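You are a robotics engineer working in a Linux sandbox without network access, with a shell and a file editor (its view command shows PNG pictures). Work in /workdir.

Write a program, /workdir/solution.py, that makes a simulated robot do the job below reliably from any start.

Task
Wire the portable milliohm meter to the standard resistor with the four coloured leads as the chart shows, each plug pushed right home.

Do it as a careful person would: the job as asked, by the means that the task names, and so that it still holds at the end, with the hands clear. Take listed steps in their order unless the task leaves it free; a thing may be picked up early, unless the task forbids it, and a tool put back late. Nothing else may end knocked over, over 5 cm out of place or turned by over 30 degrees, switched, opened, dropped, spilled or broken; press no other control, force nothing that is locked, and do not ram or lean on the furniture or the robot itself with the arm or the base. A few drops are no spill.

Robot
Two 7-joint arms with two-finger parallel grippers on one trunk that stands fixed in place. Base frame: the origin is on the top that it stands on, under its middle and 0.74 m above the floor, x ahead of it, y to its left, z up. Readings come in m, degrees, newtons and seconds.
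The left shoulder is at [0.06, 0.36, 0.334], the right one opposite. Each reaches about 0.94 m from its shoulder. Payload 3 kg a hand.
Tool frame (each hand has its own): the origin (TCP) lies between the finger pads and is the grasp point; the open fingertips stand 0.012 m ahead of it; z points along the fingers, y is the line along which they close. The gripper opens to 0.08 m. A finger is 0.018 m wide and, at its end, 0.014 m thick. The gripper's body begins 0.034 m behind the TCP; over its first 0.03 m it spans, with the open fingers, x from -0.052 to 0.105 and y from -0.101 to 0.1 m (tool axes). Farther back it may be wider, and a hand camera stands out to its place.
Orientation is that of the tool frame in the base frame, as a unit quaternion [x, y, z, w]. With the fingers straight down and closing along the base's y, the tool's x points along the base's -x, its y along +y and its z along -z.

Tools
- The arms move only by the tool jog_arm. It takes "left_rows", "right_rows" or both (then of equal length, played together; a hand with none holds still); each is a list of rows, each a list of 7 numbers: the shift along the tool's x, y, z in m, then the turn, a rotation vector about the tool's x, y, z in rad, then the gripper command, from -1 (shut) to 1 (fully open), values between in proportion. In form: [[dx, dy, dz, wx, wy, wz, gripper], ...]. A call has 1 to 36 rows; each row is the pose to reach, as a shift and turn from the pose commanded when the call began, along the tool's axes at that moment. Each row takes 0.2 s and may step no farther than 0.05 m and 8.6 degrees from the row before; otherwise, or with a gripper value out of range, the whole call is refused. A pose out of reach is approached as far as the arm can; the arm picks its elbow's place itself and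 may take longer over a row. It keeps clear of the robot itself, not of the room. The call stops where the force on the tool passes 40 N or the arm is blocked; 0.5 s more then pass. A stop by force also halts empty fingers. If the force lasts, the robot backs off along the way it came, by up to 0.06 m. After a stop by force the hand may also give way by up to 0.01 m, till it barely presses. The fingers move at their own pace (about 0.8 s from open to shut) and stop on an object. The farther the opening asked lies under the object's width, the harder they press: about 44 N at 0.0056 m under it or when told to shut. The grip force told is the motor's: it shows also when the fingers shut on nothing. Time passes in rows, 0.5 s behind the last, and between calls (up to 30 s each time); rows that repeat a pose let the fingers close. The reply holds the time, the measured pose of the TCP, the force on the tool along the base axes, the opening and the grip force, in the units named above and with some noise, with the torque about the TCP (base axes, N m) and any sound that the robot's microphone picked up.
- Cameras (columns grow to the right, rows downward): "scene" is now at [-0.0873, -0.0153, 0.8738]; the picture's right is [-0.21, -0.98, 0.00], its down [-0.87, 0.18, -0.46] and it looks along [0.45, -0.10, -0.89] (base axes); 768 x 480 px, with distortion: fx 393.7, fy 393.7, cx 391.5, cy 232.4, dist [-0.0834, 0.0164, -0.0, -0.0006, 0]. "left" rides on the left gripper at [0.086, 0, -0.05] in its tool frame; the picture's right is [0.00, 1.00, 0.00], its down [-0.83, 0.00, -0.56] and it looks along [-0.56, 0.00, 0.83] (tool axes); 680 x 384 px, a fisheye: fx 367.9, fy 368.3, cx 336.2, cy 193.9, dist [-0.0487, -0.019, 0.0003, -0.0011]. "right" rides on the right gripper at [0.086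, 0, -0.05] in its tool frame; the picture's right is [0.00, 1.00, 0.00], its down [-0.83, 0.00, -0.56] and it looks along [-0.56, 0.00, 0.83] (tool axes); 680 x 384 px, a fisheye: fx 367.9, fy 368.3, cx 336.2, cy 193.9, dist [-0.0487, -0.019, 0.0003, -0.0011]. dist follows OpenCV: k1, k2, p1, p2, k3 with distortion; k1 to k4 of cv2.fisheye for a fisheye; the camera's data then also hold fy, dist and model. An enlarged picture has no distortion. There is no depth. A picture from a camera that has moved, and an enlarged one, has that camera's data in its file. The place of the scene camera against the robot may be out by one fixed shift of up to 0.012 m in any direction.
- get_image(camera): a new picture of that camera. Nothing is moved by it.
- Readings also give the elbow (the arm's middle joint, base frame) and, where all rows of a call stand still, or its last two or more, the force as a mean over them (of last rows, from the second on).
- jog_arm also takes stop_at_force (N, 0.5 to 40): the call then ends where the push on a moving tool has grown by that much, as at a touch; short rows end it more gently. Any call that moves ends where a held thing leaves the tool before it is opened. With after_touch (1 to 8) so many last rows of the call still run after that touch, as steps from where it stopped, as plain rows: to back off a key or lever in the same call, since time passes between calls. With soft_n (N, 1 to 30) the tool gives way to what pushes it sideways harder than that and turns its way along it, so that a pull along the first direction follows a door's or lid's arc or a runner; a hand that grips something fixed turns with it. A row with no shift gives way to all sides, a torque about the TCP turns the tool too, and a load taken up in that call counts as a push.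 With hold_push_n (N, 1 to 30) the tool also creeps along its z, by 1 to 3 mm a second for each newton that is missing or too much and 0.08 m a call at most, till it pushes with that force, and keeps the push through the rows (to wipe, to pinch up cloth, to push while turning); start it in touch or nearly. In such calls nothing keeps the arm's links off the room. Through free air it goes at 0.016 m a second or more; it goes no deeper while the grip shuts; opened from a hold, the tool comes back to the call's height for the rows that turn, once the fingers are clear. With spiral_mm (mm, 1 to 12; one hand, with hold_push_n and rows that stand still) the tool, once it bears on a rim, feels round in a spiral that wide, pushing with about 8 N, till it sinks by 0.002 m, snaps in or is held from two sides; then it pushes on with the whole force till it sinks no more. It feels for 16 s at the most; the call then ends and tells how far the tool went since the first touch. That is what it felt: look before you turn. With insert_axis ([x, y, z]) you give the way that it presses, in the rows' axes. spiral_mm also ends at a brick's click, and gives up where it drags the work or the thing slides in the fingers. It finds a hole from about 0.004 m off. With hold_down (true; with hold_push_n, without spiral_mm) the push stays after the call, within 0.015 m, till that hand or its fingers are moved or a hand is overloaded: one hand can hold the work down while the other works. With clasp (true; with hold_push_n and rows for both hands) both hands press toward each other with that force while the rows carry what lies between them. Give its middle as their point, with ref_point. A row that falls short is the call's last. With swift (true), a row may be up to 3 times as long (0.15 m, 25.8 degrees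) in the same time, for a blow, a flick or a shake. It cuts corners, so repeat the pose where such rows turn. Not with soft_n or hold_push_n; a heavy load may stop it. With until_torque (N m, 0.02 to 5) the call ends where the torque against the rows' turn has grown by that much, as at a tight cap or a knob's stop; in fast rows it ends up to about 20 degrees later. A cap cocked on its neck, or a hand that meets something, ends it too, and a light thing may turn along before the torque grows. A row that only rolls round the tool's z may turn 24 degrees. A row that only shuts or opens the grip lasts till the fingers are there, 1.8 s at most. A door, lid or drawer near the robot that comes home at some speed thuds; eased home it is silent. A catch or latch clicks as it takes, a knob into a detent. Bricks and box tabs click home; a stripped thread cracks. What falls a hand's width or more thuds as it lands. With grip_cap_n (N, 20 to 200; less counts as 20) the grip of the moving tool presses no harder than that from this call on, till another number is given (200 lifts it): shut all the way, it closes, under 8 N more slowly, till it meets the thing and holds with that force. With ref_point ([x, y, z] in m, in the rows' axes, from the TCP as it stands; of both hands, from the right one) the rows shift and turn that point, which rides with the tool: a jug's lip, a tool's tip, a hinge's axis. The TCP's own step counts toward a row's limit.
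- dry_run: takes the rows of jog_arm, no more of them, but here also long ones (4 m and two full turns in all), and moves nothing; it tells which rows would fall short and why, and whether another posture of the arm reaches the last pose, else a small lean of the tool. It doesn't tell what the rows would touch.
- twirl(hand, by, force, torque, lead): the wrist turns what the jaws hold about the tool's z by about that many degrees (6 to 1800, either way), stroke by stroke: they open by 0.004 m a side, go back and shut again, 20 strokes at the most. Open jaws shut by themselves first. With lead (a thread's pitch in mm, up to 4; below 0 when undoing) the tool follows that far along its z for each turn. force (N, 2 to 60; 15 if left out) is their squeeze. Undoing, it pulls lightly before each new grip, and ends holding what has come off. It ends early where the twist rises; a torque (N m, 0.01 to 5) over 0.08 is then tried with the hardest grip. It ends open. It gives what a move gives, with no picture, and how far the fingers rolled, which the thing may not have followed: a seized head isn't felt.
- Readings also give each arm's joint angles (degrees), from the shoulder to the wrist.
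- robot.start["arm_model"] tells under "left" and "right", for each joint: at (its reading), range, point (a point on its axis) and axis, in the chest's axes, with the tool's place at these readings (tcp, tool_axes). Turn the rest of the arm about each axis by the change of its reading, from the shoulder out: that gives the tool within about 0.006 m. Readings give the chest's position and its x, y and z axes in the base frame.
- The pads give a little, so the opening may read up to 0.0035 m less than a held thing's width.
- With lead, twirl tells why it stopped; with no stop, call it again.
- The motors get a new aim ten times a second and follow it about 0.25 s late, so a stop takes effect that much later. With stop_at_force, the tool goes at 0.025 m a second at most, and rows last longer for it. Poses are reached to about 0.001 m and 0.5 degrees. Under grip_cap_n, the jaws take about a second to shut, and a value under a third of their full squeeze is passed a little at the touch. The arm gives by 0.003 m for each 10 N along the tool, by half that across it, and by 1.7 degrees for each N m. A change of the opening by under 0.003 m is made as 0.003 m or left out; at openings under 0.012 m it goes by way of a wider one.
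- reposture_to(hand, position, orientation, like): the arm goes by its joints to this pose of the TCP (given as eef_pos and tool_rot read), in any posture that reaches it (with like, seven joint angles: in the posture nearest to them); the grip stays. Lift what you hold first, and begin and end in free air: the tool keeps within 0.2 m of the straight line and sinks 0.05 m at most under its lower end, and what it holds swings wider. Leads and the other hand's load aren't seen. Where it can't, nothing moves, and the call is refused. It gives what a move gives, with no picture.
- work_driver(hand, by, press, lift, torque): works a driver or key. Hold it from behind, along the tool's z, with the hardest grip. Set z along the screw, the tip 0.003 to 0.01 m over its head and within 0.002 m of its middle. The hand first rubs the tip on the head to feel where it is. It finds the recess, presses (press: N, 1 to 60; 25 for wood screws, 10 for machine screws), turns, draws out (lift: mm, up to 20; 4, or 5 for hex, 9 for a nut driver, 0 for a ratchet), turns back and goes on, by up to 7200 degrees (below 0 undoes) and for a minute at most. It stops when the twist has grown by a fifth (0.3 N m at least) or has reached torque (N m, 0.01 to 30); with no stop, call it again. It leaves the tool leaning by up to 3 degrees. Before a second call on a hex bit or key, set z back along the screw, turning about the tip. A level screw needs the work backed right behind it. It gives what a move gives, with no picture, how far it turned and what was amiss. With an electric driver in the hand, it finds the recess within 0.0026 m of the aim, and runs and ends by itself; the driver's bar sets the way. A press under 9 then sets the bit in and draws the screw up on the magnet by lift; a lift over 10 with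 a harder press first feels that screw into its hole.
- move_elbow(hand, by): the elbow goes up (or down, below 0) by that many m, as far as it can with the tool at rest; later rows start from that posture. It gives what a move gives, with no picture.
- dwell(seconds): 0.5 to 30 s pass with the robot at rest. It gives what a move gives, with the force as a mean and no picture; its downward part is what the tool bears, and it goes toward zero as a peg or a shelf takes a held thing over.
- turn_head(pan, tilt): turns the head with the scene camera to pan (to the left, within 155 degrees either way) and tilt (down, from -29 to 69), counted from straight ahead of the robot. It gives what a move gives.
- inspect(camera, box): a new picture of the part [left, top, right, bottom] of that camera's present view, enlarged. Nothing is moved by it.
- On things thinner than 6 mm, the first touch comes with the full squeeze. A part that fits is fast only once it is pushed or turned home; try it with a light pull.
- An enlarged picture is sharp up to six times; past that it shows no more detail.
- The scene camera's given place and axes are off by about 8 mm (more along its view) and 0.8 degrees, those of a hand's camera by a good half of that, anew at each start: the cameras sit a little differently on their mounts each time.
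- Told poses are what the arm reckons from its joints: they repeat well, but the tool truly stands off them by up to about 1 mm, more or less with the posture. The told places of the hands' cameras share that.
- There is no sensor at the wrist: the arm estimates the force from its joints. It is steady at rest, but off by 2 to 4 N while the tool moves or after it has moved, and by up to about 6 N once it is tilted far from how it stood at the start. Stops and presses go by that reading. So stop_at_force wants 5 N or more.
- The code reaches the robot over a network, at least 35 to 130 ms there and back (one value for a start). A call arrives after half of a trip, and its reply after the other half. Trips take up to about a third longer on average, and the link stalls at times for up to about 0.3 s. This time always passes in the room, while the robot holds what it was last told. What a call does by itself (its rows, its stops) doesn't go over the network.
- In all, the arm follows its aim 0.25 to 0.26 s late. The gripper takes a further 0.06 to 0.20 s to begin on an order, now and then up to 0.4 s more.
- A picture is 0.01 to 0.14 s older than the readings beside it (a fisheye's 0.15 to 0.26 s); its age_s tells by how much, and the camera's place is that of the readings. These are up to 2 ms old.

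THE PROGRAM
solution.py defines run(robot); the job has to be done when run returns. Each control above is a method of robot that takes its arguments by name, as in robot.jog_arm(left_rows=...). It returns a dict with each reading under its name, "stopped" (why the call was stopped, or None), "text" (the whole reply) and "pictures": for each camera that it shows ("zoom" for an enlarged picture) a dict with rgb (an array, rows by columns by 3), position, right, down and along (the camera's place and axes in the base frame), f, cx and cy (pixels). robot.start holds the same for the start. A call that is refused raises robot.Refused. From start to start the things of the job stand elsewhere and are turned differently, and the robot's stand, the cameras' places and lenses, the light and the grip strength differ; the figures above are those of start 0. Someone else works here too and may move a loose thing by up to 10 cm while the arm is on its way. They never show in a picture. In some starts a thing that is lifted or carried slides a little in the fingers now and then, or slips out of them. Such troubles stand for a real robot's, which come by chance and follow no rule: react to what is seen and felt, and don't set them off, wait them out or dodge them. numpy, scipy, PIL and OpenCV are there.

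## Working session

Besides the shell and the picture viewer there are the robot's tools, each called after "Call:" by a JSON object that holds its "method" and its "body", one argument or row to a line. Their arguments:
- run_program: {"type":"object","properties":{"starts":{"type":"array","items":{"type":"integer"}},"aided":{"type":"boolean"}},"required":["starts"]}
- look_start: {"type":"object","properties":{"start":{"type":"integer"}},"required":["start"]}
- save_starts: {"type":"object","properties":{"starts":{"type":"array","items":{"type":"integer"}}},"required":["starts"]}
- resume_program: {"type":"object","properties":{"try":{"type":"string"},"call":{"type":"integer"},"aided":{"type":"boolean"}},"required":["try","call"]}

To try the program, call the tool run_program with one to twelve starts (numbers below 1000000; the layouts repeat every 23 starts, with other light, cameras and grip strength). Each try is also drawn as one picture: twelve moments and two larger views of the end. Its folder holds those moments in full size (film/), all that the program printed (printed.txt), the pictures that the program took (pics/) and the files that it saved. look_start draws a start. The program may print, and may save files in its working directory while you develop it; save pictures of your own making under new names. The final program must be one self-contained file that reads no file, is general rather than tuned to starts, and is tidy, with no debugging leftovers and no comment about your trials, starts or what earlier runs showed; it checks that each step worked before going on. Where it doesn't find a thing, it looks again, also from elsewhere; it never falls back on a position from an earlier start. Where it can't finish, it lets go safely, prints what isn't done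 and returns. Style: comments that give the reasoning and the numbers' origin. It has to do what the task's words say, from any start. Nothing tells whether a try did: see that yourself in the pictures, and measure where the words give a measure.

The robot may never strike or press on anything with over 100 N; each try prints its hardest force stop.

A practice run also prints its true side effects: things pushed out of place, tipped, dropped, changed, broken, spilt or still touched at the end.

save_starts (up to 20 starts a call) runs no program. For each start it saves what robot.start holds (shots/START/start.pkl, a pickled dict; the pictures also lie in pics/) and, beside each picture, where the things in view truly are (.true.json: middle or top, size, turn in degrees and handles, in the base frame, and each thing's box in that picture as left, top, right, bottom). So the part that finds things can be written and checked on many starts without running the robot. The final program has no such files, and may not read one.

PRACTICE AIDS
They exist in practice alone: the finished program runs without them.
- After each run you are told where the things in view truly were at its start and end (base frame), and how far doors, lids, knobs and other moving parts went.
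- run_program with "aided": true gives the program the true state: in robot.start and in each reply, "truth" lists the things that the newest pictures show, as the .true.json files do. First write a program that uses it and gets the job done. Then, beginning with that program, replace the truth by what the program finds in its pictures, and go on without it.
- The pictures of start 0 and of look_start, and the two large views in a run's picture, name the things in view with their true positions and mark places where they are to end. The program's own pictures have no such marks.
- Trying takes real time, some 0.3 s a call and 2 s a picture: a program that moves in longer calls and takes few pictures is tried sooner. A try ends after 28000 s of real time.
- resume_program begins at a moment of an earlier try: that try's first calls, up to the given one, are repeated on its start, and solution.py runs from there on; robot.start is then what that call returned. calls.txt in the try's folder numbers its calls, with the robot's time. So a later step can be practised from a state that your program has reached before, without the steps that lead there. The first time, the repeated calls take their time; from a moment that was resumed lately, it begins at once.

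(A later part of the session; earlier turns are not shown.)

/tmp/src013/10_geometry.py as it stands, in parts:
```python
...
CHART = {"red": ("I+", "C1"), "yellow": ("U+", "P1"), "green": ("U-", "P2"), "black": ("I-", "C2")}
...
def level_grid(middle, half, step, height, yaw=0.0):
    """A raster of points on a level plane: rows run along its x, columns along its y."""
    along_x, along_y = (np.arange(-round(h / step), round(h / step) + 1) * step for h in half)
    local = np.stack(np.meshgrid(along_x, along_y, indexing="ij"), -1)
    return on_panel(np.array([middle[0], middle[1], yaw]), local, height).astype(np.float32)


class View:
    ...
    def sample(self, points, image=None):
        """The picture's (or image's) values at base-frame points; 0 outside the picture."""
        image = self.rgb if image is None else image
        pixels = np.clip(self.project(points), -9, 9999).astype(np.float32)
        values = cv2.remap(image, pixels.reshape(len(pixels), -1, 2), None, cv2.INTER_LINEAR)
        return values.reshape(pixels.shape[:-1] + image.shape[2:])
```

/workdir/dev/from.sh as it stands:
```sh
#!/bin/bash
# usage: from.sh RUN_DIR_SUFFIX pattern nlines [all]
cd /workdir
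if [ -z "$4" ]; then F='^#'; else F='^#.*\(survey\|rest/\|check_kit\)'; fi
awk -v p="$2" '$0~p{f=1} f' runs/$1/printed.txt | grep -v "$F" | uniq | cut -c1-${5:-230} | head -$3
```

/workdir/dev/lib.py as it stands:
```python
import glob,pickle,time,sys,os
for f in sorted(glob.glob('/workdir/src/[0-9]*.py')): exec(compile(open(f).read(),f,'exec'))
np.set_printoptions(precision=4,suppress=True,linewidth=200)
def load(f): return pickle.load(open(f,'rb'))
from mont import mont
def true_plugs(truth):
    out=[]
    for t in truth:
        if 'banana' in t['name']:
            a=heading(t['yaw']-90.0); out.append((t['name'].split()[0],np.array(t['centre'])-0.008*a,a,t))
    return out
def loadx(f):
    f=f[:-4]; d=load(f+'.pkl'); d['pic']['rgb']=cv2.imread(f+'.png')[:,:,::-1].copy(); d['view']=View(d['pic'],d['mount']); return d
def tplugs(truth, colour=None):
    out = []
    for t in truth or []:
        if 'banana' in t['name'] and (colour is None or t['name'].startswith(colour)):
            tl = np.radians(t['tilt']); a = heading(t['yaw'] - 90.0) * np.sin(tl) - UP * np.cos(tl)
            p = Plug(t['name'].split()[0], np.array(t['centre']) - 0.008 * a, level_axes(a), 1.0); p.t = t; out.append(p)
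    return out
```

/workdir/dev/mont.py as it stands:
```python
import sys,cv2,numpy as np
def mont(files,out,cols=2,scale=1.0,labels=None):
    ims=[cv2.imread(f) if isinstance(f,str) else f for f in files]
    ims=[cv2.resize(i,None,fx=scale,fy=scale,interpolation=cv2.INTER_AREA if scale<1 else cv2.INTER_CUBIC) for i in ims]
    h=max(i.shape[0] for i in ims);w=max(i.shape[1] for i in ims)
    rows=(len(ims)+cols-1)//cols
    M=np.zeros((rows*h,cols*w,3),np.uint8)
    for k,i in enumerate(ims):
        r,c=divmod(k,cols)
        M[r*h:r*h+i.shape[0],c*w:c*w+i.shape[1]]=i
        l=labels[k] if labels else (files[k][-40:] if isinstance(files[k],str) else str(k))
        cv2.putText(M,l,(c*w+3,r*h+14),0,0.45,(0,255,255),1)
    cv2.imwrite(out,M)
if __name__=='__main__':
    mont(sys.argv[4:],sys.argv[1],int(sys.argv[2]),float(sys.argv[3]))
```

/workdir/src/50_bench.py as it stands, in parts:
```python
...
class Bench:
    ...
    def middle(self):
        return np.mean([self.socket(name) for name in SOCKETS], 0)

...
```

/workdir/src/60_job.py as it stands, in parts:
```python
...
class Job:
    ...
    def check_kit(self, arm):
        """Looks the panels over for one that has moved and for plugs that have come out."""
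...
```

```bash
cd /workdir && python3 dev/mont.py /tmp/m.png 2 1.15 runs/022_start22/x22{6,8}_right_survey.png runs/022_start11/x{372,418}_right_survey.png && bash dev/from.sh 022_start11 "TOW Grasp Plug 9.3" 70 all 200 | grep -v "dry_\|^SURV\|BARE"
```

```text
TOW Grasp Plug 9.3 [ 0.148 -0.46   0.006] right 192.0 50.0
#297 approach/jog_ t=439.3 w=975 r 16  [0.206, -0.5266, 0.2093] F [2.7, -0.5, -0.9] w 0.0296 q [-11, -33, -62, 160, 1, 79, 40] 
#299 approach/jog_ t=447.2 w=982 r 9 {'stop_at_force': 15.0} [0.1488, -0.4612, 0.055] F [4.7, -0.9, -1.5] w 0.0296 q [33, -19, -118, 172, -2, 47, 22] 
#300 look_closely/insp t=447.2 w=983 x300_right_look_closely
      T [0.192, -0.103, 0.01] 5 69 | [0.149, -0.464, 0.006] 25 90
#301 take/jog_ t=448.5 w=984 r 3  [0.1519, -0.4569, 0.0338] F [3.2, -0.9, -1.2] w 0.0236 q [43, -25, -130, 171, -8, 42, 27] 
#302 take/jog_ t=450.6 w=985 r 4 {'stop_at_force': 8.0} [0.1523, -0.4584, 0.0155] F [3.6, -0.9, -0.8] w 0.0236 q [48, -30, -138, 170, -12, 38, 28] 
#303 take/jog_ t=451.8 w=988 r 2  [0.1523, -0.4584, 0.0155] F [3.7, -0.9, -0.6] w 0.0112 q [48, -30, -138, 170, -12, 38, 28] 
#304 lay_down/jog_ t=455.3 w=1003 r 12  [0.4562, -0.5, 0.2097] F [1.8, -1.0, -0.4] w 0.0112 q [20, 17, -57, 127, 43, 91, 21] 
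#306 lay_down/jog_ t=462.7 w=1026 r 9 {'stop_at_force': 15.0} [0.4557, -0.5009, 0.0389] F [2.6, 0.1, -0.2] w 0.0112 q [9, 43, -43, 123, 59, 85, 4] 
#307 lay_down/jog_ t=464.3 w=1031 r 5 {'stop_at_force': 6.0} [0.4557, -0.5009, 0.0186] F [3.2, -1.8, -0.6] w 0.0112 q [8, 46, -41, 122, 60, 84, 3] 
#308 let_go/jog_ t=465.4 w=1033 r 2  [0.4557, -0.5009, 0.0186] F [3.4, -1.8, -0.4] w 0.0224 q [8, 46, -41, 122, 60, 84, 3] 
#309 let_go/jog_ t=466.2 w=1034 r 1  [0.46, -0.5314, 0.0441] F [3.3, -0.8, -2.1] w 0.0222 q [7, 45, -44, 119, 58, 88, 4] 
#310 lift/jog_ t=467.8 w=1036 r 5  [0.4602, -0.5314, 0.0691] F [2.4, -1.3, -1.7] w 0.0222 q [8, 42, -46, 120, 55, 89, 6] 
#311 lift/jog_ t=469.7 w=1037 r 7  [0.4601, -0.5315, 0.2804] F [2.4, -1.2, -1.2] w 0.0222 q [21, 13, -61, 120, 38, 98, 26] 
      T [0.19, -0.108, 0.011] -66 64 | [0.461, -0.506, 0.006] 119 90
OPTION Grasp Plug 1.0 [ 0.456 -0.499  0.006] right 0.0 50.0
#320 approach/jog_ t=482.4 w=1051 r 19  [0.4861, -0.5033, 0.2095] F [1.8, 0.2, 0.7] w 0.0298 q [35, -16, -52, 156, -112, 37, -50] 
#322 approach/jog_ t=489.3 w=1057 r 8 {'stop_at_force': 15.0} [0.4497, -0.49, 0.0554] F [2.5, -0.6, 1.4] w 0.0298 q [36, 23, -43, 151, -136, 31, 4] 
#323 look_closely/insp t=489.3 w=1059 x323_right_look_closely
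      T [0.19, -0.108, 0.011] -66 64 | [0.461, -0.506, 0.006] 119 90
#324 take/jog_ t=490.6 w=1060 r 3  [0.4475, -0.4903, 0.0338] F [1.8, -0.4, 1.1] w 0.0238 q [34, 28, -40, 149, -134, 31, 8] 
#325 take/jog_ t=492.0 w=1062 r 4 {'stop_at_force': 8.0} [0.4478, -0.4912, 0.0158] F [1.3, 0.2, 1.4] w 0.0238 q [33, 32, -38, 147, -136, 31, 12] 
#326 take/jog_ t=493.3 w=1067 r 2  [0.4478, -0.4911, 0.0158] F [1.3, 0.2, 1.2] w 0.0112 q [33, 32, -38, 147, -136, 31, 12] 
===== black C2 right
#327 connect/jog_ t=497.9 w=1095 r 16  [0.5237, -0.4625, 0.3116] F [0.5, 0.9, -0.2] w 0.0112 q [53, -22, -60, 133, -27, 62, -68] 
#328 connect/jog_ t=502.4 w=1119 r 16  [0.4266, -0.3814, 0.2106] F [1.0, -0.2, 0.9] w 0.0112 q [90, -46, -92, 131, -26, 90, -138] 
#329 connect/jog_ t=504.7 w=1129 r 5  [0.3555, -0.2012, 0.164] F [-0.3, 0.2, 1.6] w 0.0112 q [114, -47, -94, 141, -26, 78, -130] 
#330 connect/repo t=508.2 w=1137 l 0  [0.3592, -0.0093, 0.2701] F [0.6, 0.4, 0.0] w 0.0798 q [-59, 44, 88, 153, 106, 48, 6] 
#331 connect/jog_ t=509.1 w=1139 l 2  [0.3456, 0.0078, 0.2102] F [1.5, 0.1, 0.8] w 0.0798 q [-53, 47, 74, 154, 101, 52, -1] 
#332 enter/jog_ t=509.9 w=1141 r 1  [0.3557, -0.2002, 0.1652] F [0.2, 1.2, 1.4] w 0.0112 q [114, -47, -95, 140, -26, 79, -130] 
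#333 take_aim/insp t=509.9 w=1142 x333_right_take_aim
      T [0.204, -0.152, 0.014] 104 55 | [0.347, -0.2, 0.146] -90 3
#334 take_aim/insp t=509.9 w=1143 x334_left_take_aim
      T [0.204, -0.152, 0.014] 104 55 | [0.347, -0.2, 0.146] -90 3
#335 take_aim/insp t=509.9 w=1145 x335_left_take_aim
      T [0.204, -0.152, 0.014] 104 55 | [0.347, -0.2, 0.146] -90 3
SEEN 43 s46 [-0.5 15.2] own [array([-0.1, -1.1])] acr 1
#336 enter/jog_ t=511.8 w=1150 r 5  [0.3574, -0.2009, 0.1141] F [0.0, 0.0, 2.4] w 0.0112 q [122, -50, -106, 138, -29, 76, -131] 
#337 enter/jog_ t=514.3 w=1158 r 8 {'stop_at_force': 6.0} [0.357, -0.2005, 0.104] F [0.1, 2.1, 2.1] w 0.0112 q [123, -51, -107, 138, -30, 75, -131] ["stopped in row 8 (right hand): the force on the to
LEFT [-0.4  0.7 10.3]
#338 push_home/jog_ t=516.2 w=1166 r 7 {'stop_at_force': 12.0} [0.3573, -0.2002, 0.0961] F [1.4, 2.8, -3.9] w 0.0112 q [124, -52, -109, 138, -31, 74, -131] ["stopped in row 7 (right hand): the force o
#339 press/jog_ t=518.0 w=1172 r 6 {'hold_push_n': 30.0} [0.3576, -0.2004, 0.0936] F [-7.7, 0.4, 29.2] w 0.0112 q [125, -52, -110, 137, -31, 74, -131] ['heard: snap']
#340 press/jog_ t=519.7 w=1179 r 6 {'hold_push_n': 30.0} [0.3577, -0.2004, 0.0936] F [-7.5, 0.5, 29.0] w 0.0112 q [125, -52, -110, 137, -31, 74, -131] 
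#341 press/jog_ t=520.5 w=1182 r 1  [0.3574, -0.2006, 0.0937] F [-2.3, 0.9, 9.1] w 0.0112 q [124, -52, -109, 138, -31, 74, -131] 
#342 let_go/jog_ t=522.1 w=1185 r 2  [0.3573, -0.2006, 0.0937] F [-1.0, 0.1, 2.1] w 0.0222 q [124, -52, -109, 138, -32, 74, -131] 
#343 let_go/jog_ t=522.9 w=1186 r 1  [0.385, -0.2011, 0.1214] F [-0.5, -0.1, 1.8] w 0.0222 q [124, -51, -106, 133, -29, 79, -132] 
#344 push_home/jog_ t=523.8 w=1187 r 2  [0.3766, -0.2006, 0.1277] F [-0.2, 0.2, 1.3] w 0.0222 q [117, -47, -99, 142, -34, 70, -129] 
#345 push_home/insp t=523.8 w=1188 x345_right_push_home
      T [0.205, -0.151, 0.014] 75 54 | [0.348, -0.2, 0.075] -90 0
GAP 0.5 snap
#346 connect/jog_ t=525.6 w=1189 r 5  [0.376, -0.2006, 0.2672] F [0.1, 0.5, 1.3] w 0.0222 q [103, -47, -75, 137, -23, 87, -128] 
      T [0.205, -0.151, 0.014] 75 54 | [0.348, -0.2, 0.075] -90 0
      T [0.205, -0.151, 0.014] 75 54 | [0.348, -0.2, 0.075] -90 0
      T [0.205, -0.151, 0.014] 75 54 | [0.348, -0.2, 0.075] -90 0
      T [0.205, -0.151, 0.014] 75 54 | [0.348, -0.2, 0.075] -90 0
      T [0.205, -0.151, 0.014] 75 54 | [0.348, -0.2, 0.075] -90 0
      T [0.205, -0.151, 0.014] 75 54 | [0.348, -0.2, 0.075] -90 0
      T [0.205, -0.151, 0.014] 75 54 | [0.348, -0.2, 0.075] -90 0
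```

View /tmp/m.png

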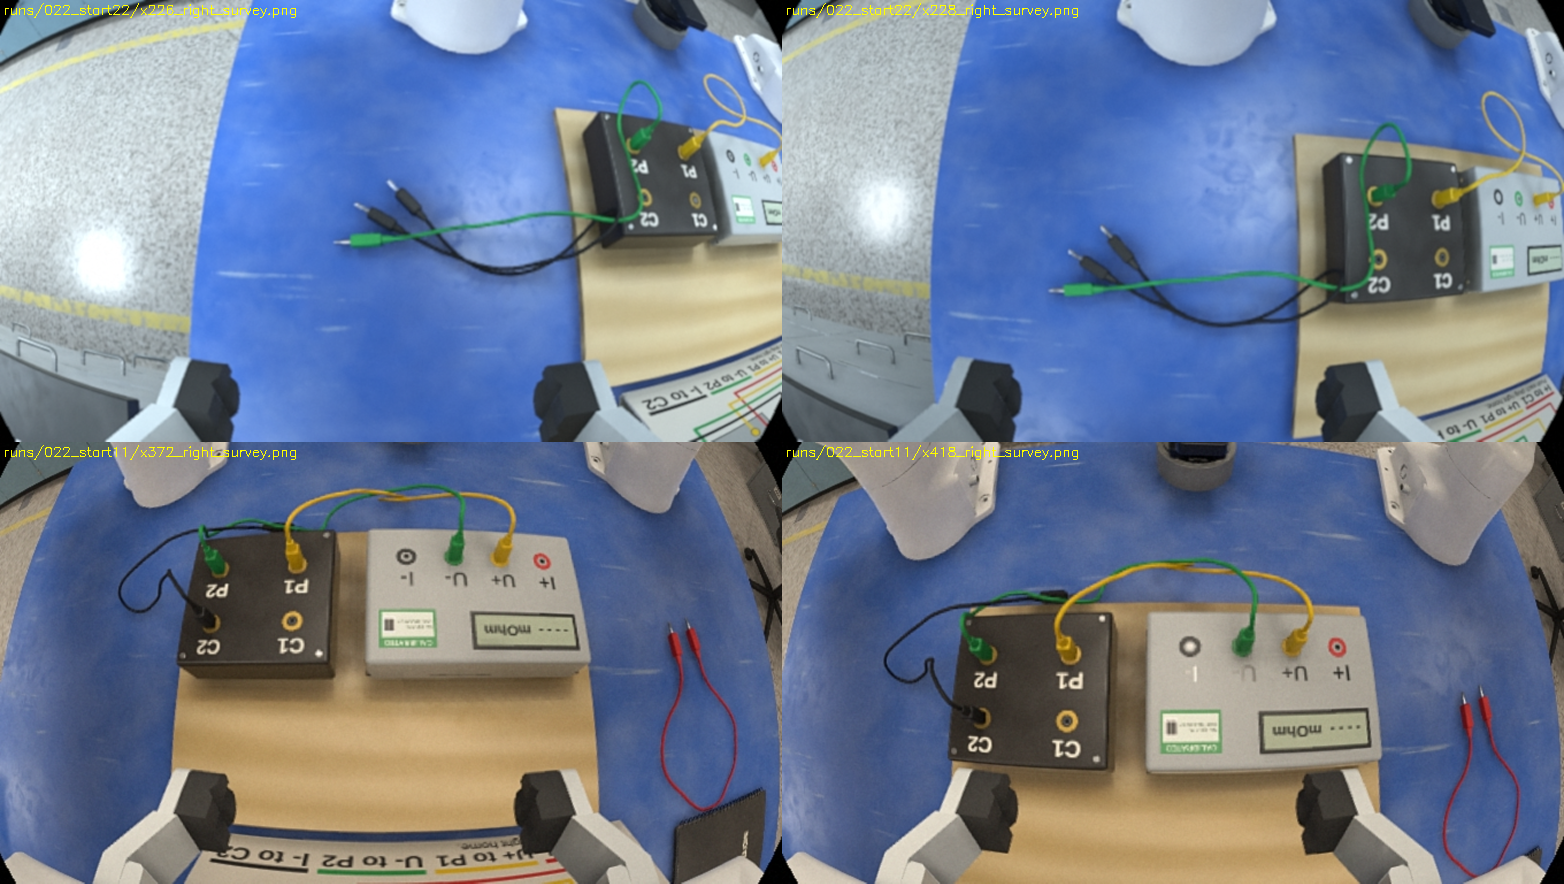

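```bash
cd /workdir/dev && cat > t27.py <<'E'
from lib import *
# where the waiting leads' plugs were, step by step
for run in sorted(g for p in sys.argv[1:] for g in glob.glob(p)):
    step='0'; last={}; first={}; ev=[]; started=set()
    for l in open(run+'/printed.txt'):
        if l.startswith('====='): step=' '.join(l.split()[1:3]); started.add(l.split()[1])
        if l.startswith('TOW'): step='tow'
        if l.startswith('Setback'): step+='!'
        if l.startswith('#') and ' x' in l and ('survey' in l or 'check_kit' in l):
            d=load(run+'/'+l.split()[-1]+'.pkl')
            for c in CHART:
                P=np.array([p.middle[:2] for p in tplugs(d['truth'],c)])
                if len(P)==2:
                    first.setdefault(c,P)
                    if c in last and c not in started and np.abs(P-last[c]).max()>0.03: ev.append('%s moved %d in %s -> %s'%(c,100*np.linalg.norm(P-last[c],axis=1).max(),step,P.round(2).tolist()))
                    last[c]=P
    print(run[8:],'outer:',*[a if abs(first[a][:,1].mean())>abs(first[b][:,1].mean()) else b for a,b in (('yellow','red'),('green','black')) if a in first and b in first],'|','; '.join(ev))
E
python3 t27.py '../runs/022*' '../runs/013*'
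```

```text
013_start0 outer: yellow green | 
013_start10 outer: yellow green | green moved 10 in tow -> [[0.2, -0.51], [0.24, -0.49]]
013_start13 outer: yellow green | 
013_start17 outer: yellow green | 
013_start19 outer: red green | 
013_start2 outer: red green | 
013_start21 outer: red green | red moved 18 in yellow U+ -> [[0.32, 0.18], [0.38, 0.15]]; black moved 13 in green P2 -> [[0.27, -0.46], [0.28, -0.48]]; black moved 3 in green U-! -> [[0.28, -0.43], [0.29, -0.5]]; black moved 20 in tow -> [[0.33, -0.44], [0.41, -0.66]]
013_start3 outer: yellow green | 
013_start4 outer: red green | 
013_start5 outer: red green | yellow moved 7 in tow -> [[0.09, 0.22], [0.17, 0.24]]
013_start7 outer: yellow green | red moved 25 in tow -> [[0.09, 0.23], [0.34, 0.27]]
013_start9 outer: yellow green | red moved 10 in tow -> [[0.23, 0.33], [0.27, 0.21]]
022_start1 outer: yellow green | 
022_start11 outer: yellow green | black moved 34 in green U-! -> [[0.21, -0.08], [0.15, -0.46]]; black moved 30 in tow -> [[0.19, -0.11], [0.46, -0.5]]
022_start12 outer: yellow green | 
022_start14 outer: yellow black | 
022_start15 outer: yellow green | black moved 3 in tow -> [[0.28, -0.46], [0.25, -0.51]]
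022_start16 outer: red green | 
022_start18 outer: yellow green | red moved 3 in tow -> [[0.34, 0.36], [0.35, 0.33]]
022_start19 outer: red green | 
022_start20 outer: yellow green | 
022_start22 outer: yellow green | black moved 5 in tow -> [[0.37, -0.48], [0.38, -0.48]]
022_start5 outer: red green | yellow moved 13 in tow!!!! -> [[0.08, 0.24], [0.22, 0.09]]; yellow moved 24 in tow -> [[0.09, 0.24], [0.39, 0.26]]
022_start8 outer: yellow green | 
```

```bash
cd /workdir && grep -n "=====\|survey/get\|look_closely/\|^TOW\|^Setb\|^OPTION" runs/022_start11/printed.txt | awk -F: '$1>150 && $1<450' | cut -c1-110 | head -50
```

```text
210:#148 survey/get_ t=206.0 w=417 x148_left_survey
213:#150 survey/get_ t=208.0 w=420 x150_left_survey
216:#152 survey/get_ t=210.2 w=423 x152_left_survey
222:#156 survey/get_ t=217.8 w=432 x156_right_survey
225:#158 survey/get_ t=219.2 w=434 x158_right_survey
228:#160 survey/get_ t=221.4 w=437 x160_right_survey
231:OPTION Grasp Plug 0.8 [ 0.256 -0.596  0.006] right 0.0 50.0
235:#164 look_closely/insp t=231.8 w=447 x164_right_look_closely
240:===== green P2 right
280:#196 survey/get_ t=280.2 w=568 x196_right_survey
283:#198 survey/get_ t=281.5 w=570 x198_right_survey
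286:#200 survey/get_ t=283.6 w=573 x200_right_survey
289:OPTION Grasp Plug 2.7 [ 0.295 -0.532  0.006] right -12.0 50.0
293:#204 look_closely/insp t=296.2 w=585 x204_right_look_closely
298:===== green U- right
321:Setback: the green plug or socket U- cannot be seen
346:#242 survey/get_ t=353.2 w=779 x242_right_survey
349:#244 survey/get_ t=354.6 w=781 x244_right_survey
352:#246 survey/get_ t=356.8 w=784 x246_right_survey
355:OPTION Grasp Plug 2.1 [ 0.385 -0.459  0.006] right -12.0 50.0
359:#250 look_closely/insp t=370.0 w=797 x250_right_look_closely
364:===== green U- right
416:#292 survey/get_ t=430.8 w=966 x292_right_survey
419:#294 survey/get_ t=432.8 w=969 x294_right_survey
422:#296 survey/get_ t=435.1 w=972 x296_right_survey
425:TOW Grasp Plug 9.3 [ 0.148 -0.46   0.006] right 192.0 50.0
429:#300 look_closely/insp t=447.2 w=983 x300_right_look_closely
445:#315 survey/get_ t=474.7 w=1042 x315_right_survey
448:#317 survey/get_ t=475.9 w=1044 x317_right_survey
```

```bash
cd /workdir && python3 dev/mont.py /tmp/m.png 2 1.15 runs/022_start11/x{156,196,242,292}_right_survey.png
```

```text
(no output)
```

View /tmp/m.png

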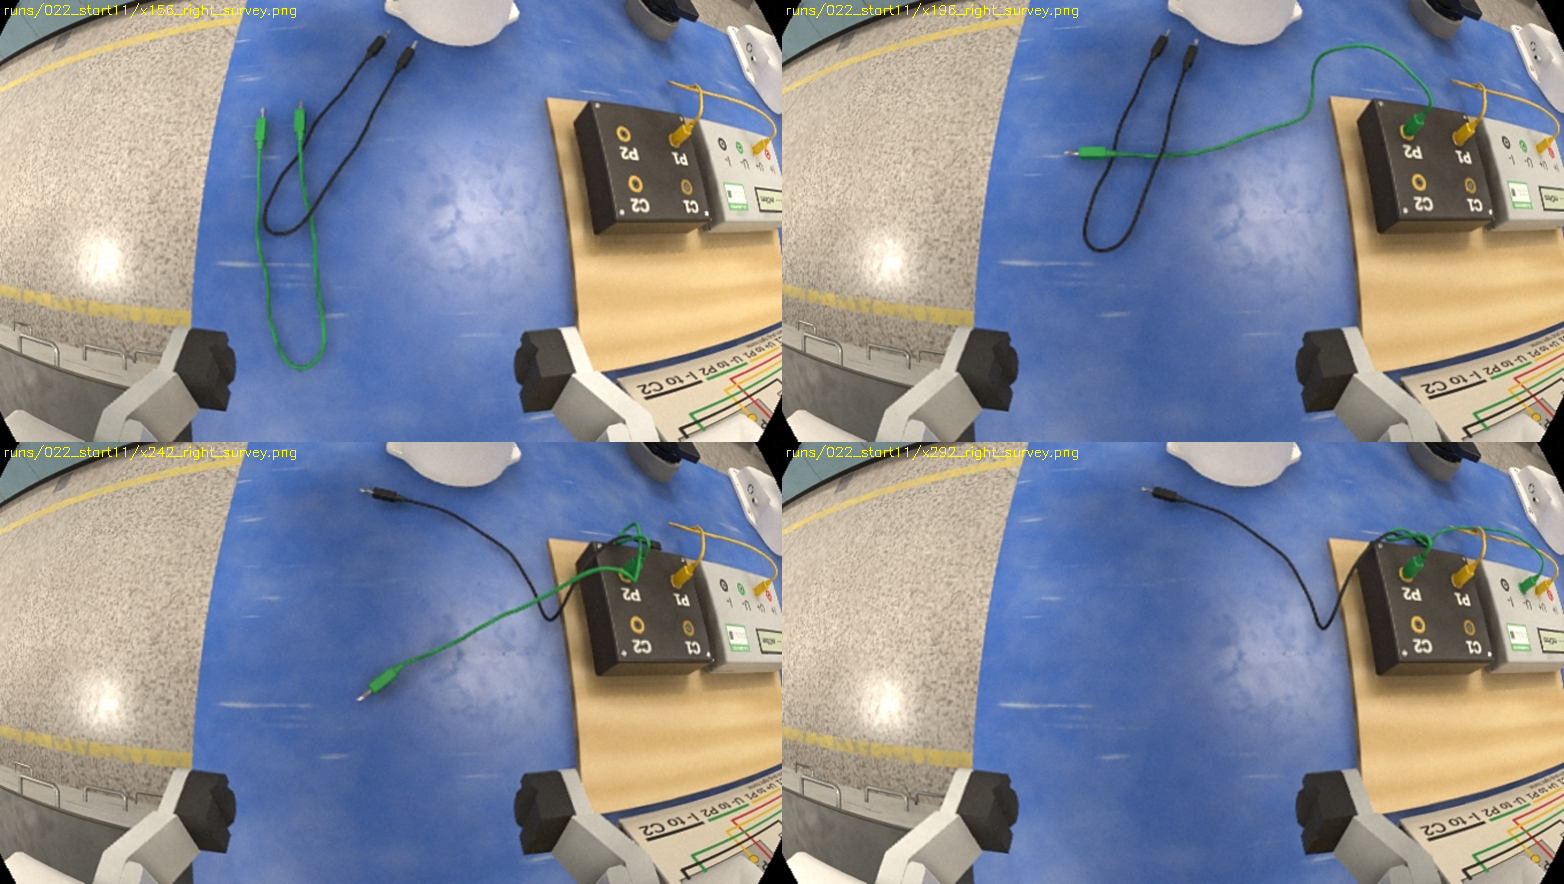

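```bash
cd /workdir && for s in 16 19 5 22; do echo "--- $s"; grep -v "^ *T " runs/022_start$s/printed.txt | grep -B9 "^Setback.*fell short" | cut -c1-330; done; grep -h -B3 -A2 "REFUSED" runs/022_start{12,19}/printed.txt | grep -v "^ *T " | cut -c1-250; grep -n "stopped in" runs/022_start18/printed.txt | grep -v stop_at | cut -c1-300
```

```text
--- 16
GAP 4.6 
#630 push_home/jog_ t=935.0 w=2133 l 8 {'stop_at_force': 10.0} [0.3565, -0.2193, 0.0993] F [1.2, 0.6, 2.3] w 0.022 q [87, 55, -43, 83, 59, 86, -152] 
#631 push_home/jog_ t=936.4 w=2138 l 2  [0.3561, -0.2202, 0.0994] F [1.6, -2.0, 2.4] w 0.011 q [87, 55, -43, 83, 59, 86, -152] 
#632 press/jog_ t=940.5 w=2158 l 18 {'hold_push_n': 21.0} [0.357, -0.2209, 0.0983] F [-4.0, 2.5, 21.6] w 0.011 q [83, 54, -37, 82, 55, 84, -150] 
#633 press/jog_ t=942.3 w=2163 l 6 {'hold_push_n': 30.0} [0.3571, -0.2209, 0.0981] F [-6.6, 6.1, 30.9] w 0.011 q [82, 54, -37, 82, 55, 84, -150] ['heard: snap']
#634 press/jog_ t=943.0 w=2164 l 1  [0.3569, -0.2208, 0.0982] F [-3.6, 1.2, 17.4] w 0.011 q [83, 53, -37, 82, 54, 84, -150] 
#635 let_go/jog_ t=945.0 w=2171 l 2  [0.357, -0.2204, 0.0991] F [-0.7, 0.8, 1.2] w 0.022 q [83, 53, -37, 82, 54, 84, -150] 
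#636 let_go/jog_ t=945.8 w=2174 l 1  [0.3776, -0.22, 0.1249] F [-0.4, 0.2, 2.1] w 0.022 q [80, 53, -37, 78, 52, 87, -148] 
#637 let_go/dwel t=946.8 w=2174 None
Setback: the left arm fell short of its goal
--- 19
Setback: the black plug or socket C2 cannot be seen
#443 lift/jog_ t=742.4 w=1478 l 5  [0.2972, -0.1424, 0.2351] F [4.9, 1.3, -0.2] w 0.0799 q [58, 12, -5, 147, 143, 81, 13] 
#444 lift/jog_ t=743.5 w=1480 l 2  [0.2971, -0.1418, 0.2806] F [7.8, 3.2, -0.8] w 0.0799 q [58, 4, -4, 148, 143, 75, 17] 
#445 lift/jog_ t=745.1 w=1484 r 5  [0.3061, -0.3343, 0.1901] F [1.9, -0.2, 0.1] w 0.0115 q [7, -12, -3, 155, 2, 77, -177] 
#446 lift/jog_ t=746.3 w=1487 r 3  [0.306, -0.3336, 0.2798] F [0.6, 0.8, -0.4] w 0.0115 q [5, -23, -1, 149, 2, 93, -177] 
#447 rest/jog_ t=747.4 w=1490 l 2  [0.2633, -0.0988, 0.2801] F [7.1, 2.4, 1.5] w 0.0799 q [57, -3, -4, 158, 143, 77, 15] 
REFUSED reposture_to rest it found no way there; nothing moved {'hand': 'left', 'position': [0.21214257422665178, 0.6862708033331939, 0.3341], 'like': [-65.0, 0.0, 0.0, 135.0, 0.0, 80.0, 0.0], 'orientation': [-0.5291368199903751, 0.8305784346607054, -0.09330109785058135, -0.14645338762528523]}
#448 rest/jog_ t=752.3 w=1502 l 18  [0.2485, 0.1534, 0.2978] F [3.6, 4.8, -1.0] w 0.0799 q [95, -91, -72, 160, 148, -33, -44] ["left hand out of reach, approached as far as the arm can: row 6 (row 6: the arm would meet the robot's body; short by 0.01 m and 1.0 degrees)"]
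#449 rest/dwel t=753.4 w=1504 None
Setback: the left arm fell short of its goal
--
#672 enter/jog_ t=1135.0 w=2210 l 9 {'stop_at_force': 6.0} [0.3074, -0.2704, 0.1019] F [3.0, 3.2, 0.4] w 0.0115 q [80, 60, -34, 69, 62, 95, -144] 
LEFT [-0.2 -0.4 10.3]
#673 push_home/jog_ t=1137.0 w=2216 l 7 {'stop_at_force': 12.0} [0.3075, -0.2703, 0.0925] F [0.1, 3.0, 8.9] w 0.0115 q [80, 61, -34, 69, 62, 94, -144] ['heard: snap']
#674 press/jog_ t=1138.9 w=2221 l 6 {'hold_push_n': 30.0} [0.309, -0.2704, 0.0879] F [-0.6, 9.1, 29.5] w 0.0115 q [79, 62, -33, 68, 62, 94, -144] 
#675 press/jog_ t=1140.7 w=2226 l 6 {'hold_push_n': 30.0} [0.3091, -0.2705, 0.0876] F [-0.7, 9.1, 29.5] w 0.0115 q [79, 62, -33, 68, 62, 94, -144] 
#676 press/jog_ t=1141.5 w=2228 l 1  [0.309, -0.2705, 0.0876] F [0.3, 3.2, 17.3] w 0.0115 q [79, 62, -33, 68, 62, 94, -144] 
#677 let_go/jog_ t=1143.2 w=2231 l 2  [0.3091, -0.2704, 0.0875] F [0.9, 1.0, -1.2] w 0.0222 q [79, 62, -33, 68, 62, 94, -144] 
#678 let_go/jog_ t=1144.0 w=2232 l 1  [0.3346, -0.2692, 0.1066] F [2.3, 2.5, -1.2] w 0.0222 q [75, 63, -33, 63, 60, 97, -142] 
#679 let_go/dwel t=1145.1 w=2232 None
Setback: the left arm fell short of its goal
--- 5
#54 approach/jog_ t=86.4 w=93 r 3  [0.178, 0.1846, 0.2097] F [2.0, -0.3, 2.0] w 0.0378 q [18, 38, 54, 109, 16, 71, 58] 
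#55 approach/dry_ t=86.4 w=94 every row is in reach
#56 approach/jog_ t=93.7 w=100 r 9 {'stop_at_force': 15.0} [0.1186, 0.1841, 0.0552] F [0.8, -0.2, 2.9] w 0.0378 q [28, 52, 46, 112, 11, 53, 55] 
#57 look_closely/insp t=93.7 w=101 x057_right_look_closely
#58 take/jog_ t=95.1 w=102 r 3  [0.1215, 0.1849, 0.0334] F [1.0, 0.7, 1.9] w 0.0318 q [29, 55, 44, 110, 10, 52, 54] 
#59 take/jog_ t=96.6 w=103 r 4 {'stop_at_force': 8.0} [0.1209, 0.1848, 0.0159] F [1.4, 0.7, 1.8] w 0.0318 q [31, 57, 43, 109, 9, 51, 53] 
#60 take/jog_ t=97.8 w=106 r 2  [0.1209, 0.1849, 0.0163] F [0.9, 1.1, 2.8] w 0.0115 q [31, 57, 43, 109, 9, 51, 53] 
#61 lay_down/jog_ t=102.4 w=121 r 21  [0.28, 0.1961, 0.2099] F [-1.8, 0.5, 2.8] w 0.0112 q [44, 73, 69, 49, -55, 136, 11] ['right hand out of reach, approached as far as the arm can: row 15 (row 15: the arm would meet the other arm; short by 0.004 m and 4.0 degrees)']
#62 lay_down/dwel t=103.5 w=124 None
Setback: the right arm fell short of its goal
#63 lift/jog_ t=105.3 w=127 l 6  [0.2123, 0.6867, 0.359] F [1.0, 0.3, -1.0] w 0.0378 q [-62, -21, -2, 134, -1, 87, 1] 
#64 lift/jog_ t=106.3 w=129 l 2  [0.2123, 0.6867, 0.3588] F [0.9, 0.4, -0.9] w 0.0378 q [-62, -21, -2, 134, -1, 87, 1] 
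#65 lift/jog_ t=107.9 w=133 r 5  [0.2799, 0.1965, 0.2347] F [1.2, 0.4, 1.8] w 0.0112 q [45, 72, 69, 46, -54, 138, 10] 
#66 lift/jog_ t=109.0 w=136 r 3  [0.28, 0.1973, 0.2504] F [1.6, -0.3, 2.2] w 0.0112 q [47, 70, 68, 44, -54, 140, 9] ['right hand out of reach, approached as far as the arm can: row 2 (row 2: the arm would meet the other arm; short by 0.007 m and 0.0 degrees)']
#67 lift/dwel t=110.1 w=139 None
Setback: the right arm fell short of its goal
#68 rest/repo t=111.0 w=140 l 0  [0.2121, 0.6866, 0.3341] F [0.7, 1.0, 1.3] w 0.0378 q [-62, -20, -3, 137, -1, 83, 1] 
#69 lay_down/jog_ t=112.2 w=144 r 14  [0.289, 0.198, 0.2419] F [1.2, 0.1, 3.1] w 0.0112 q [47, 70, 67, 46, -58, 138, 1] ['right hand out of reach, approached as far as the arm can: row 3 (row 3: the arm would meet the other arm; short by 0.014 m and 8.0 degrees)']
#70 lay_down/dwel t=113.3 w=146 None
Setback: the right arm fell short of its goal
#71 let_go/jog_ t=114.6 w=149 r 2  [0.289, 0.198, 0.2419] F [1.3, 0.3, 3.4] w 0.0224 q [47, 70, 67, 46, -58, 138, 1] ['heard: thud']
#72 let_go/jog_ t=115.4 w=150 r 1  [0.289, 0.198, 0.2419] F [1.1, 0.3, 3.4] w 0.0224 q [47, 70, 67, 46, -58, 138, 1] ['right hand out of reach, approached as far as the arm can: row 1 (row 1: the arm would meet the other arm; short by 0.04 m and 0.0 degrees)']
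#73 let_go/dwel t=116.5 w=151 None
Setback: the right arm fell short of its goal
--
GAP 1.6 snap
#852 push_home/jog_ t=1395.6 w=3225 l 8 {'stop_at_force': 10.0} [0.3074, -0.2704, 0.0951] F [0.4, 1.9, 1.1] w 0.0224 q [83, 54, -31, 78, 53, 81, -143] 
#853 push_home/jog_ t=1396.8 w=3229 l 2  [0.3073, -0.2704, 0.0952] F [0.3, 1.9, 1.3] w 0.0115 q [83, 54, -31, 77, 53, 81, -142] 
#854 press/jog_ t=1401.0 w=3248 l 18 {'hold_push_n': 21.0} [0.3077, -0.2715, 0.0949] F [-3.8, 6.8, 21.6] w 0.0115 q [80, 53, -26, 78, 50, 78, -142] 
#855 press/jog_ t=1402.8 w=3254 l 6 {'hold_push_n': 30.0} [0.3079, -0.2716, 0.0949] F [-5.4, 10.9, 30.4] w 0.0115 q [80, 53, -26, 78, 49, 79, -142] 
#856 press/jog_ t=1403.7 w=3256 l 1  [0.308, -0.2717, 0.0948] F [-2.5, 5.1, 17.0] w 0.0115 q [80, 53, -26, 78, 49, 79, -142] 
#857 let_go/jog_ t=1405.3 w=3261 l 2  [0.308, -0.2716, 0.0948] F [-0.2, 0.1, -0.7] w 0.0224 q [79, 53, -26, 78, 49, 79, -142] 
#858 let_go/jog_ t=1406.2 w=3263 l 1  [0.3294, -0.2708, 0.1191] F [-0.2, 1.3, 0.2] w 0.0224 q [77, 53, -26, 74, 47, 83, -140] 
#859 let_go/dwel t=1407.3 w=3266 None
Setback: the left arm fell short of its goal
--- 22
#98 connect/repo t=155.4 w=263 r 0  [0.3403, -0.4062, 0.2694] F [-1.4, 1.2, 1.1] w 0.0799 q [-51, 18, 8, 140, 44, 124, 18] 
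#99 connect/jog_ t=156.4 w=265 r 2  [0.3394, -0.4064, 0.1914] F [0.5, 1.7, 1.0] w 0.0799 q [-49, 31, 7, 135, 41, 116, 12] 
#100 enter/jog_ t=157.3 w=268 l 1  [0.299, -0.1175, 0.1645] F [0.9, -0.1, -1.7] w 0.0113 q [164, -69, -102, 117, -33, 65, -91] 
#101 take_aim/insp t=157.3 w=270 x101_left_take_aim
#102 take_aim/insp t=157.3 w=272 x102_right_take_aim
#103 take_aim/insp t=157.3 w=273 x103_right_take_aim
SEEN 41 s44 [ 2.6 11.5] own [array([ 1.1, -0.1])] acr 5
#104 enter/jog_ t=158.8 w=277 l 5  [0.2962, -0.1187, 0.1534] F [1.4, 0.8, -0.5] w 0.0113 q [164, -95, -91, 111, -55, 85, -82] ['left hand out of reach, approached as far as the arm can: row 2 (row 2: joint 1 at its end (1 is at the shoulder); short by 0.01 m and 5.0 degrees)']
#105 enter/dwel t=159.8 w=280 None
Setback: the left arm fell short of its goal
GAP 0.5 snap
#609 connect/jog_ t=902.6 w=2007 l 5  [0.3768, -0.1215, 0.2694] F [1.2, -2.2, -0.7] w 0.0222 q [58, 21, -10, 99, 27, 84, -141] 
#610 rest/jog_ t=904.0 w=2008 l 4  [0.2815, -0.0143, 0.2698] F [-0.2, -0.9, 0.4] w 0.0222 q [59, -3, -9, 131, 24, 75, -142] 
REFUSED reposture_to rest it found no way there; nothing moved {'hand': 'left', 'position': [0.21224257422665177, 0.6859708033331939, 0.3339], 'like': [-65.0, 0.0, 0.0, 135.0, 0.0, 80.0, 0.0], 'orientation': [-0.5291368199903751, 0.8305784346607054, 
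#611 rest/jog_ t=907.5 w=2011 l 16  [0.2531, 0.2763, 0.2973] F [0.9, 0.1, -0.7] w 0.0222 q [-25, -89, 34, 174, 44, 96, -99] ["left hand out of reach, approached as far as the arm can: row 14 (row 14: the arm would meet the robot's body; short by 0.01
#612 rest/dwel t=908.5 w=2012 None
--
#445 lift/jog_ t=745.1 w=1484 r 5  [0.3061, -0.3343, 0.1901] F [1.9, -0.2, 0.1] w 0.0115 q [7, -12, -3, 155, 2, 77, -177] 
#446 lift/jog_ t=746.3 w=1487 r 3  [0.306, -0.3336, 0.2798] F [0.6, 0.8, -0.4] w 0.0115 q [5, -23, -1, 149, 2, 93, -177] 
#447 rest/jog_ t=747.4 w=1490 l 2  [0.2633, -0.0988, 0.2801] F [7.1, 2.4, 1.5] w 0.0799 q [57, -3, -4, 158, 143, 77, 15] 
REFUSED reposture_to rest it found no way there; nothing moved {'hand': 'left', 'position': [0.21214257422665178, 0.6862708033331939, 0.3341], 'like': [-65.0, 0.0, 0.0, 135.0, 0.0, 80.0, 0.0], 'orientation': [-0.5291368199903751, 0.8305784346607054, 
#448 rest/jog_ t=752.3 w=1502 l 18  [0.2485, 0.1534, 0.2978] F [3.6, 4.8, -1.0] w 0.0799 q [95, -91, -72, 160, 148, -33, -44] ["left hand out of reach, approached as far as the arm can: row 6 (row 6: the arm would meet the robot's body; short by 0.01
#449 rest/dwel t=753.4 w=1504 None
364:#269 press/jog_ t=414.2 w=864 r 6 {'hold_push_n': 30.0} [0.292, 0.0276, 0.0967] F [-0.6, 0.5, 0.8] w 0.0113 q [47, 22, 2, 128, 31, 62, -154] ['heard: snap', 'stopped in row 3 (right hand): the force on the tool passed its limit at 40 N (the readings are from after the stop); the commanded pose i
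```

```bash
cd /workdir && grep -h "^#.*left the tool" runs/0{09,10,11,12,13,22}_*/printed.txt | cut -c1-200; python3 - <<'E'
import pickle,glob
d=pickle.load(open(sorted(glob.glob('/workdir/shots/*/start.pkl'))[0],'rb'))
m=d['arm_model']
for h in m: print(h,m[h] if not isinstance(m[h],dict) else m[h]['range'])
E
```

```text
#71 jog_arm t=98.9 w=152(3.4) right 15  [0.3449, -0.5415, 0.158] F [0.9, 0.2, -0.1] w 0.0 q [-34, -4, 8, 150, -15, 59, -19] ['stopped in row 5 (right hand): the held thing left the tool; the commanded
#106 lay_out_lead/jog_ t=160.3 w=217 r 12  [0.2718, -0.5328, 0.1673] F [0.7, -0.8, 0.7] w 0.0 q [-4, -12, -17, 161, -37, 68, -22] ['heard: thud', 'stopped in row 4 (right hand): the held thing left th
#123 connect/jog_ t=179.3 w=309 r 16  [0.1088, -0.6973, 0.1476] F [1.4, -1.4, 1.4] w 0.0 q [-10, -8, -53, 160, -70, 61, -28] ['stopped in row 4 (right hand): the held thing left the tool; the commande
#646 connect/jog_ t=903.0 w=2978 l 19  [0.3317, 0.1858, 0.1867] F [-2.6, -1.4, -0.2] w 0.0 q [1, -11, 10, 159, 53, 67, 32] ['heard: thud', 'stopped in row 5 (left hand): the held thing left the tool; 
#53 connect/jog_ t=79.4 w=91 l 16  [0.3044, 0.4689, 0.1862] F [0.9, 2.1, 0.7] w 0.0 q [18, -2, -36, 146, -9, 85, -6] ['heard: thud', 'stopped in row 5 (left hand): the held thing left the tool; the co
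#178 connect/jog_ t=299.5 w=496 l 15  [0.3372, 0.1283, 0.2087] F [0.8, -0.2, -3.8] w 0.0 q [63, -16, -7, 158, -54, 57, -46] ['heard: thud', 'stopped in row 6 (left hand): the held thing left the tool;
left [[-164.0, 164.0], [-99.0, 99.0], [-164.0, 164.0], [6.0, 174.0], [-164.0, 164.0], [-33.0, 179.0], [-209.0, 119.0]]
right [[-164.0, 164.0], [-99.0, 99.0], [-164.0, 164.0], [6.0, 174.0], [-164.0, 164.0], [-33.0, 179.0], [-209.0, 119.0]]
```

```bash
cd /workdir && ls runs/022_start5/film | tail -4; ls runs/022_start5/x*check_kit.png | tail -2; ls runs/022_start5/x*survey.png | tail -3; tail -12 runs/022_start5/printed.txt | cut -c1-220
```

```text
08_1195s.png
09_1553s.png
10_1909s.png
11_2246s.png
runs/022_start5/x952_left_check_kit.png
runs/022_start5/x953_left_check_kit.png
runs/022_start5/x993_right_survey.png
runs/022_start5/x996_right_survey.png
runs/022_start5/x998_right_survey.png
Setback: the red plug is not where it was seen
#1435 lift/jog_ t=2238.2 w=6017 l 6  [0.2124, 0.6865, 0.3592] F [-1.9, -1.1, -0.2] w 0.0794 q [-63, -21, -2, 134, 0, 87, 0] 
#1436 lift/jog_ t=2239.2 w=6021 l 2  [0.2125, 0.6865, 0.3592] F [-1.9, -1.2, -0.2] w 0.0794 q [-63, -21, -2, 134, -1, 87, 1] 
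#1437 lift/jog_ t=2240.8 w=6029 r 5  [0.2994, -0.2756, 0.1495] F [0.4, 0.9, 3.4] w 0.0301 q [7, -11, 31, 162, -25, 63, -24] 
#1438 lift/jog_ t=2242.4 w=6036 r 4  [0.2985, -0.2755, 0.2801] F [1.7, 0.0, 2.0] w 0.0301 q [12, -33, 27, 158, -16, 83, -42] 
#1439 rest/repo t=2243.3 w=6039 l 0  [0.2124, 0.6865, 0.3341] F [-1.0, 0.0, 0.8] w 0.0794 q [-62, -20, -2, 137, -1, 83, 1] 
#1440 rest/repo t=2246.3 w=6052 r 0  [0.2124, -0.6865, 0.3339] F [1.9, -0.1, 0.1] w 0.0301 q [-63, -20, -2, 137, 0, 83, 0] 
Not done: the red lead does not join I+ and C1.
Not done: the plug in socket C2 was not seen to be right home.
Not done: the plug in socket P2 was not seen to be right home.
WALL 6052 SIM 2246.3
                                                                                                                                                                                                                            
```

View /workdir/runs/022_start5/film.png

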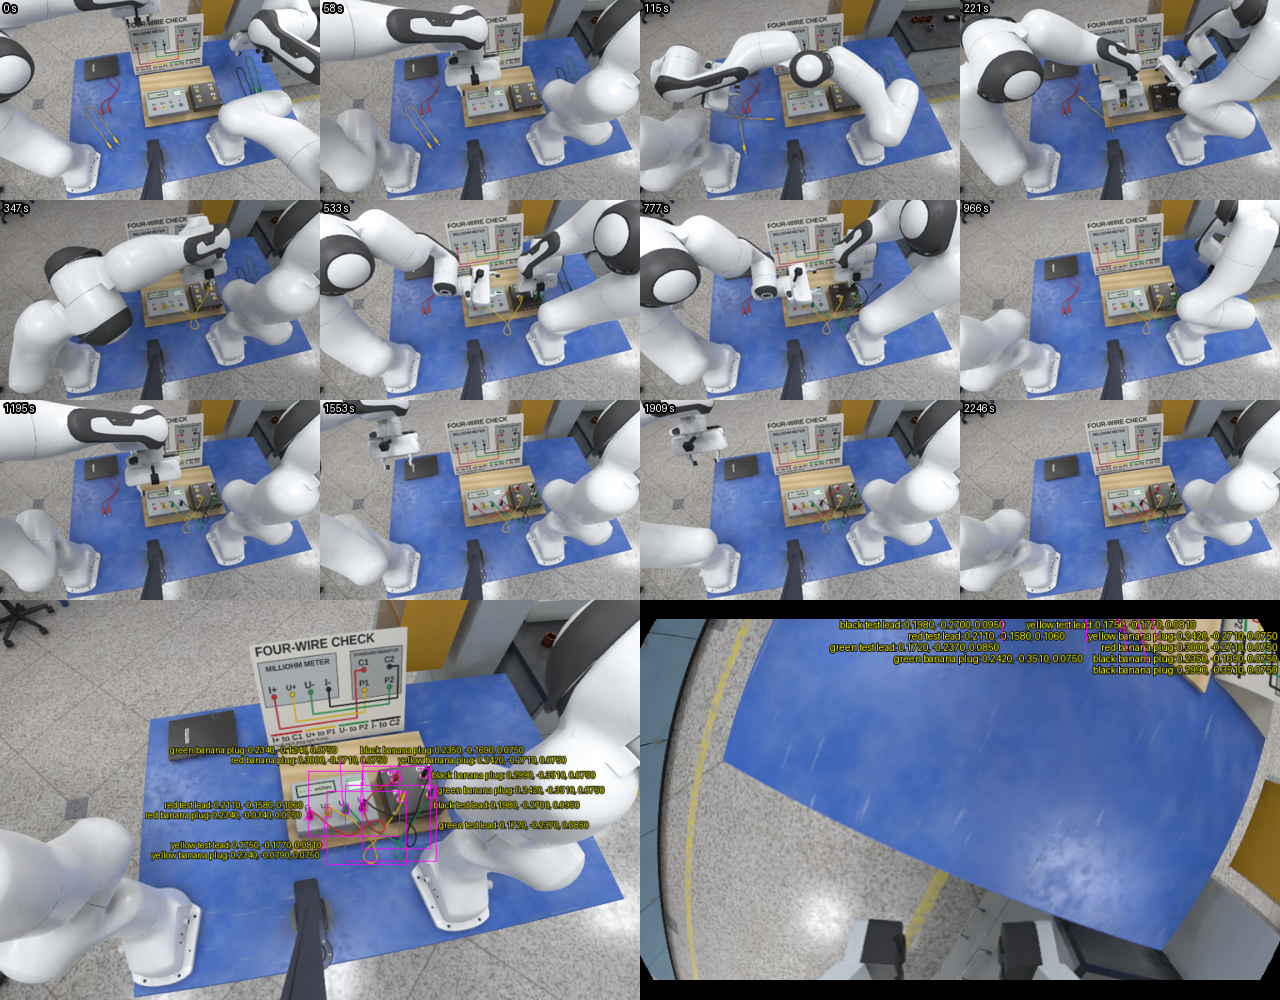

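```bash
cd /workdir/dev && python3 - <<'E'
from lib import *
ims=[];L=[]
for run in sorted(glob.glob('../runs/013*')+glob.glob('../runs/022*')):
    fs=sorted(glob.glob(run+'/x*check_kit.png'),key=lambda f:int(f.split('/x')[1].split('_')[0]))
    d=loadx(fs[-1]); k=d['bench']['kit']
    print(run,k.round(3),len(d['bench']['seated']))
    if k[0]<0.3 and len(d['bench']['seated'])>=6:
        g=level_grid((0.2,-0.2),(0.2,0.25),0.001,0.02)[::-1,::-1]
        im=d['view'].sample(g).astype(np.uint8)[:,:,::-1].copy(); ims.append(im); L.append(run[8:]+str(k[:2].round(2)))
mont(ims,'/tmp/m.png',3,1,L)
E
```

```text
../runs/013_start0 [0.317 0.05  0.029] 8
../runs/013_start10 [0.266 0.05  0.284] 8
../runs/013_start13 [0.317 0.05  0.176] 7
../runs/013_start17 [0.317 0.05  0.028] 8
../runs/013_start19 [ 0.267 -0.1    0.104] 5
../runs/013_start2 [ 0.317  0.05  -0.057] 8
../runs/013_start21 [ 0.267 -0.099  0.24 ] 6
../runs/013_start3 [ 0.318  0.05  -0.212] 8
../runs/013_start4 [ 0.317 -0.049  0.151] 8
../runs/013_start5 [ 0.267 -0.1   -0.023] 5
../runs/013_start7 [ 0.267 -0.1    0.337] 8
../runs/013_start9 [0.317 0.    0.096] 8
../runs/022_start1 [ 0.268  0.05  -0.096] 8
../runs/022_start11 [0.316 0.05  0.029] 6
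../runs/022_start12 [ 0.318  0.05  -0.308] 7
../runs/022_start14 [ 0.317  0.05  -0.086] 8
../runs/022_start15 [ 0.317 -0.    -0.037] 8
../runs/022_start16 [ 0.317 -0.049  0.065] 7
../runs/022_start18 [0.317 0.05  0.03 ] 5
../runs/022_start19 [ 0.267 -0.1    0.054] 5
../runs/022_start20 [ 0.317  0.049 -0.061] 8
../runs/022_start22 [ 0.317  0.05  -0.004] 4
../runs/022_start5 [ 0.266 -0.1    0.005] 7
../runs/022_start8 [0.316 0.05  0.197] 8
```

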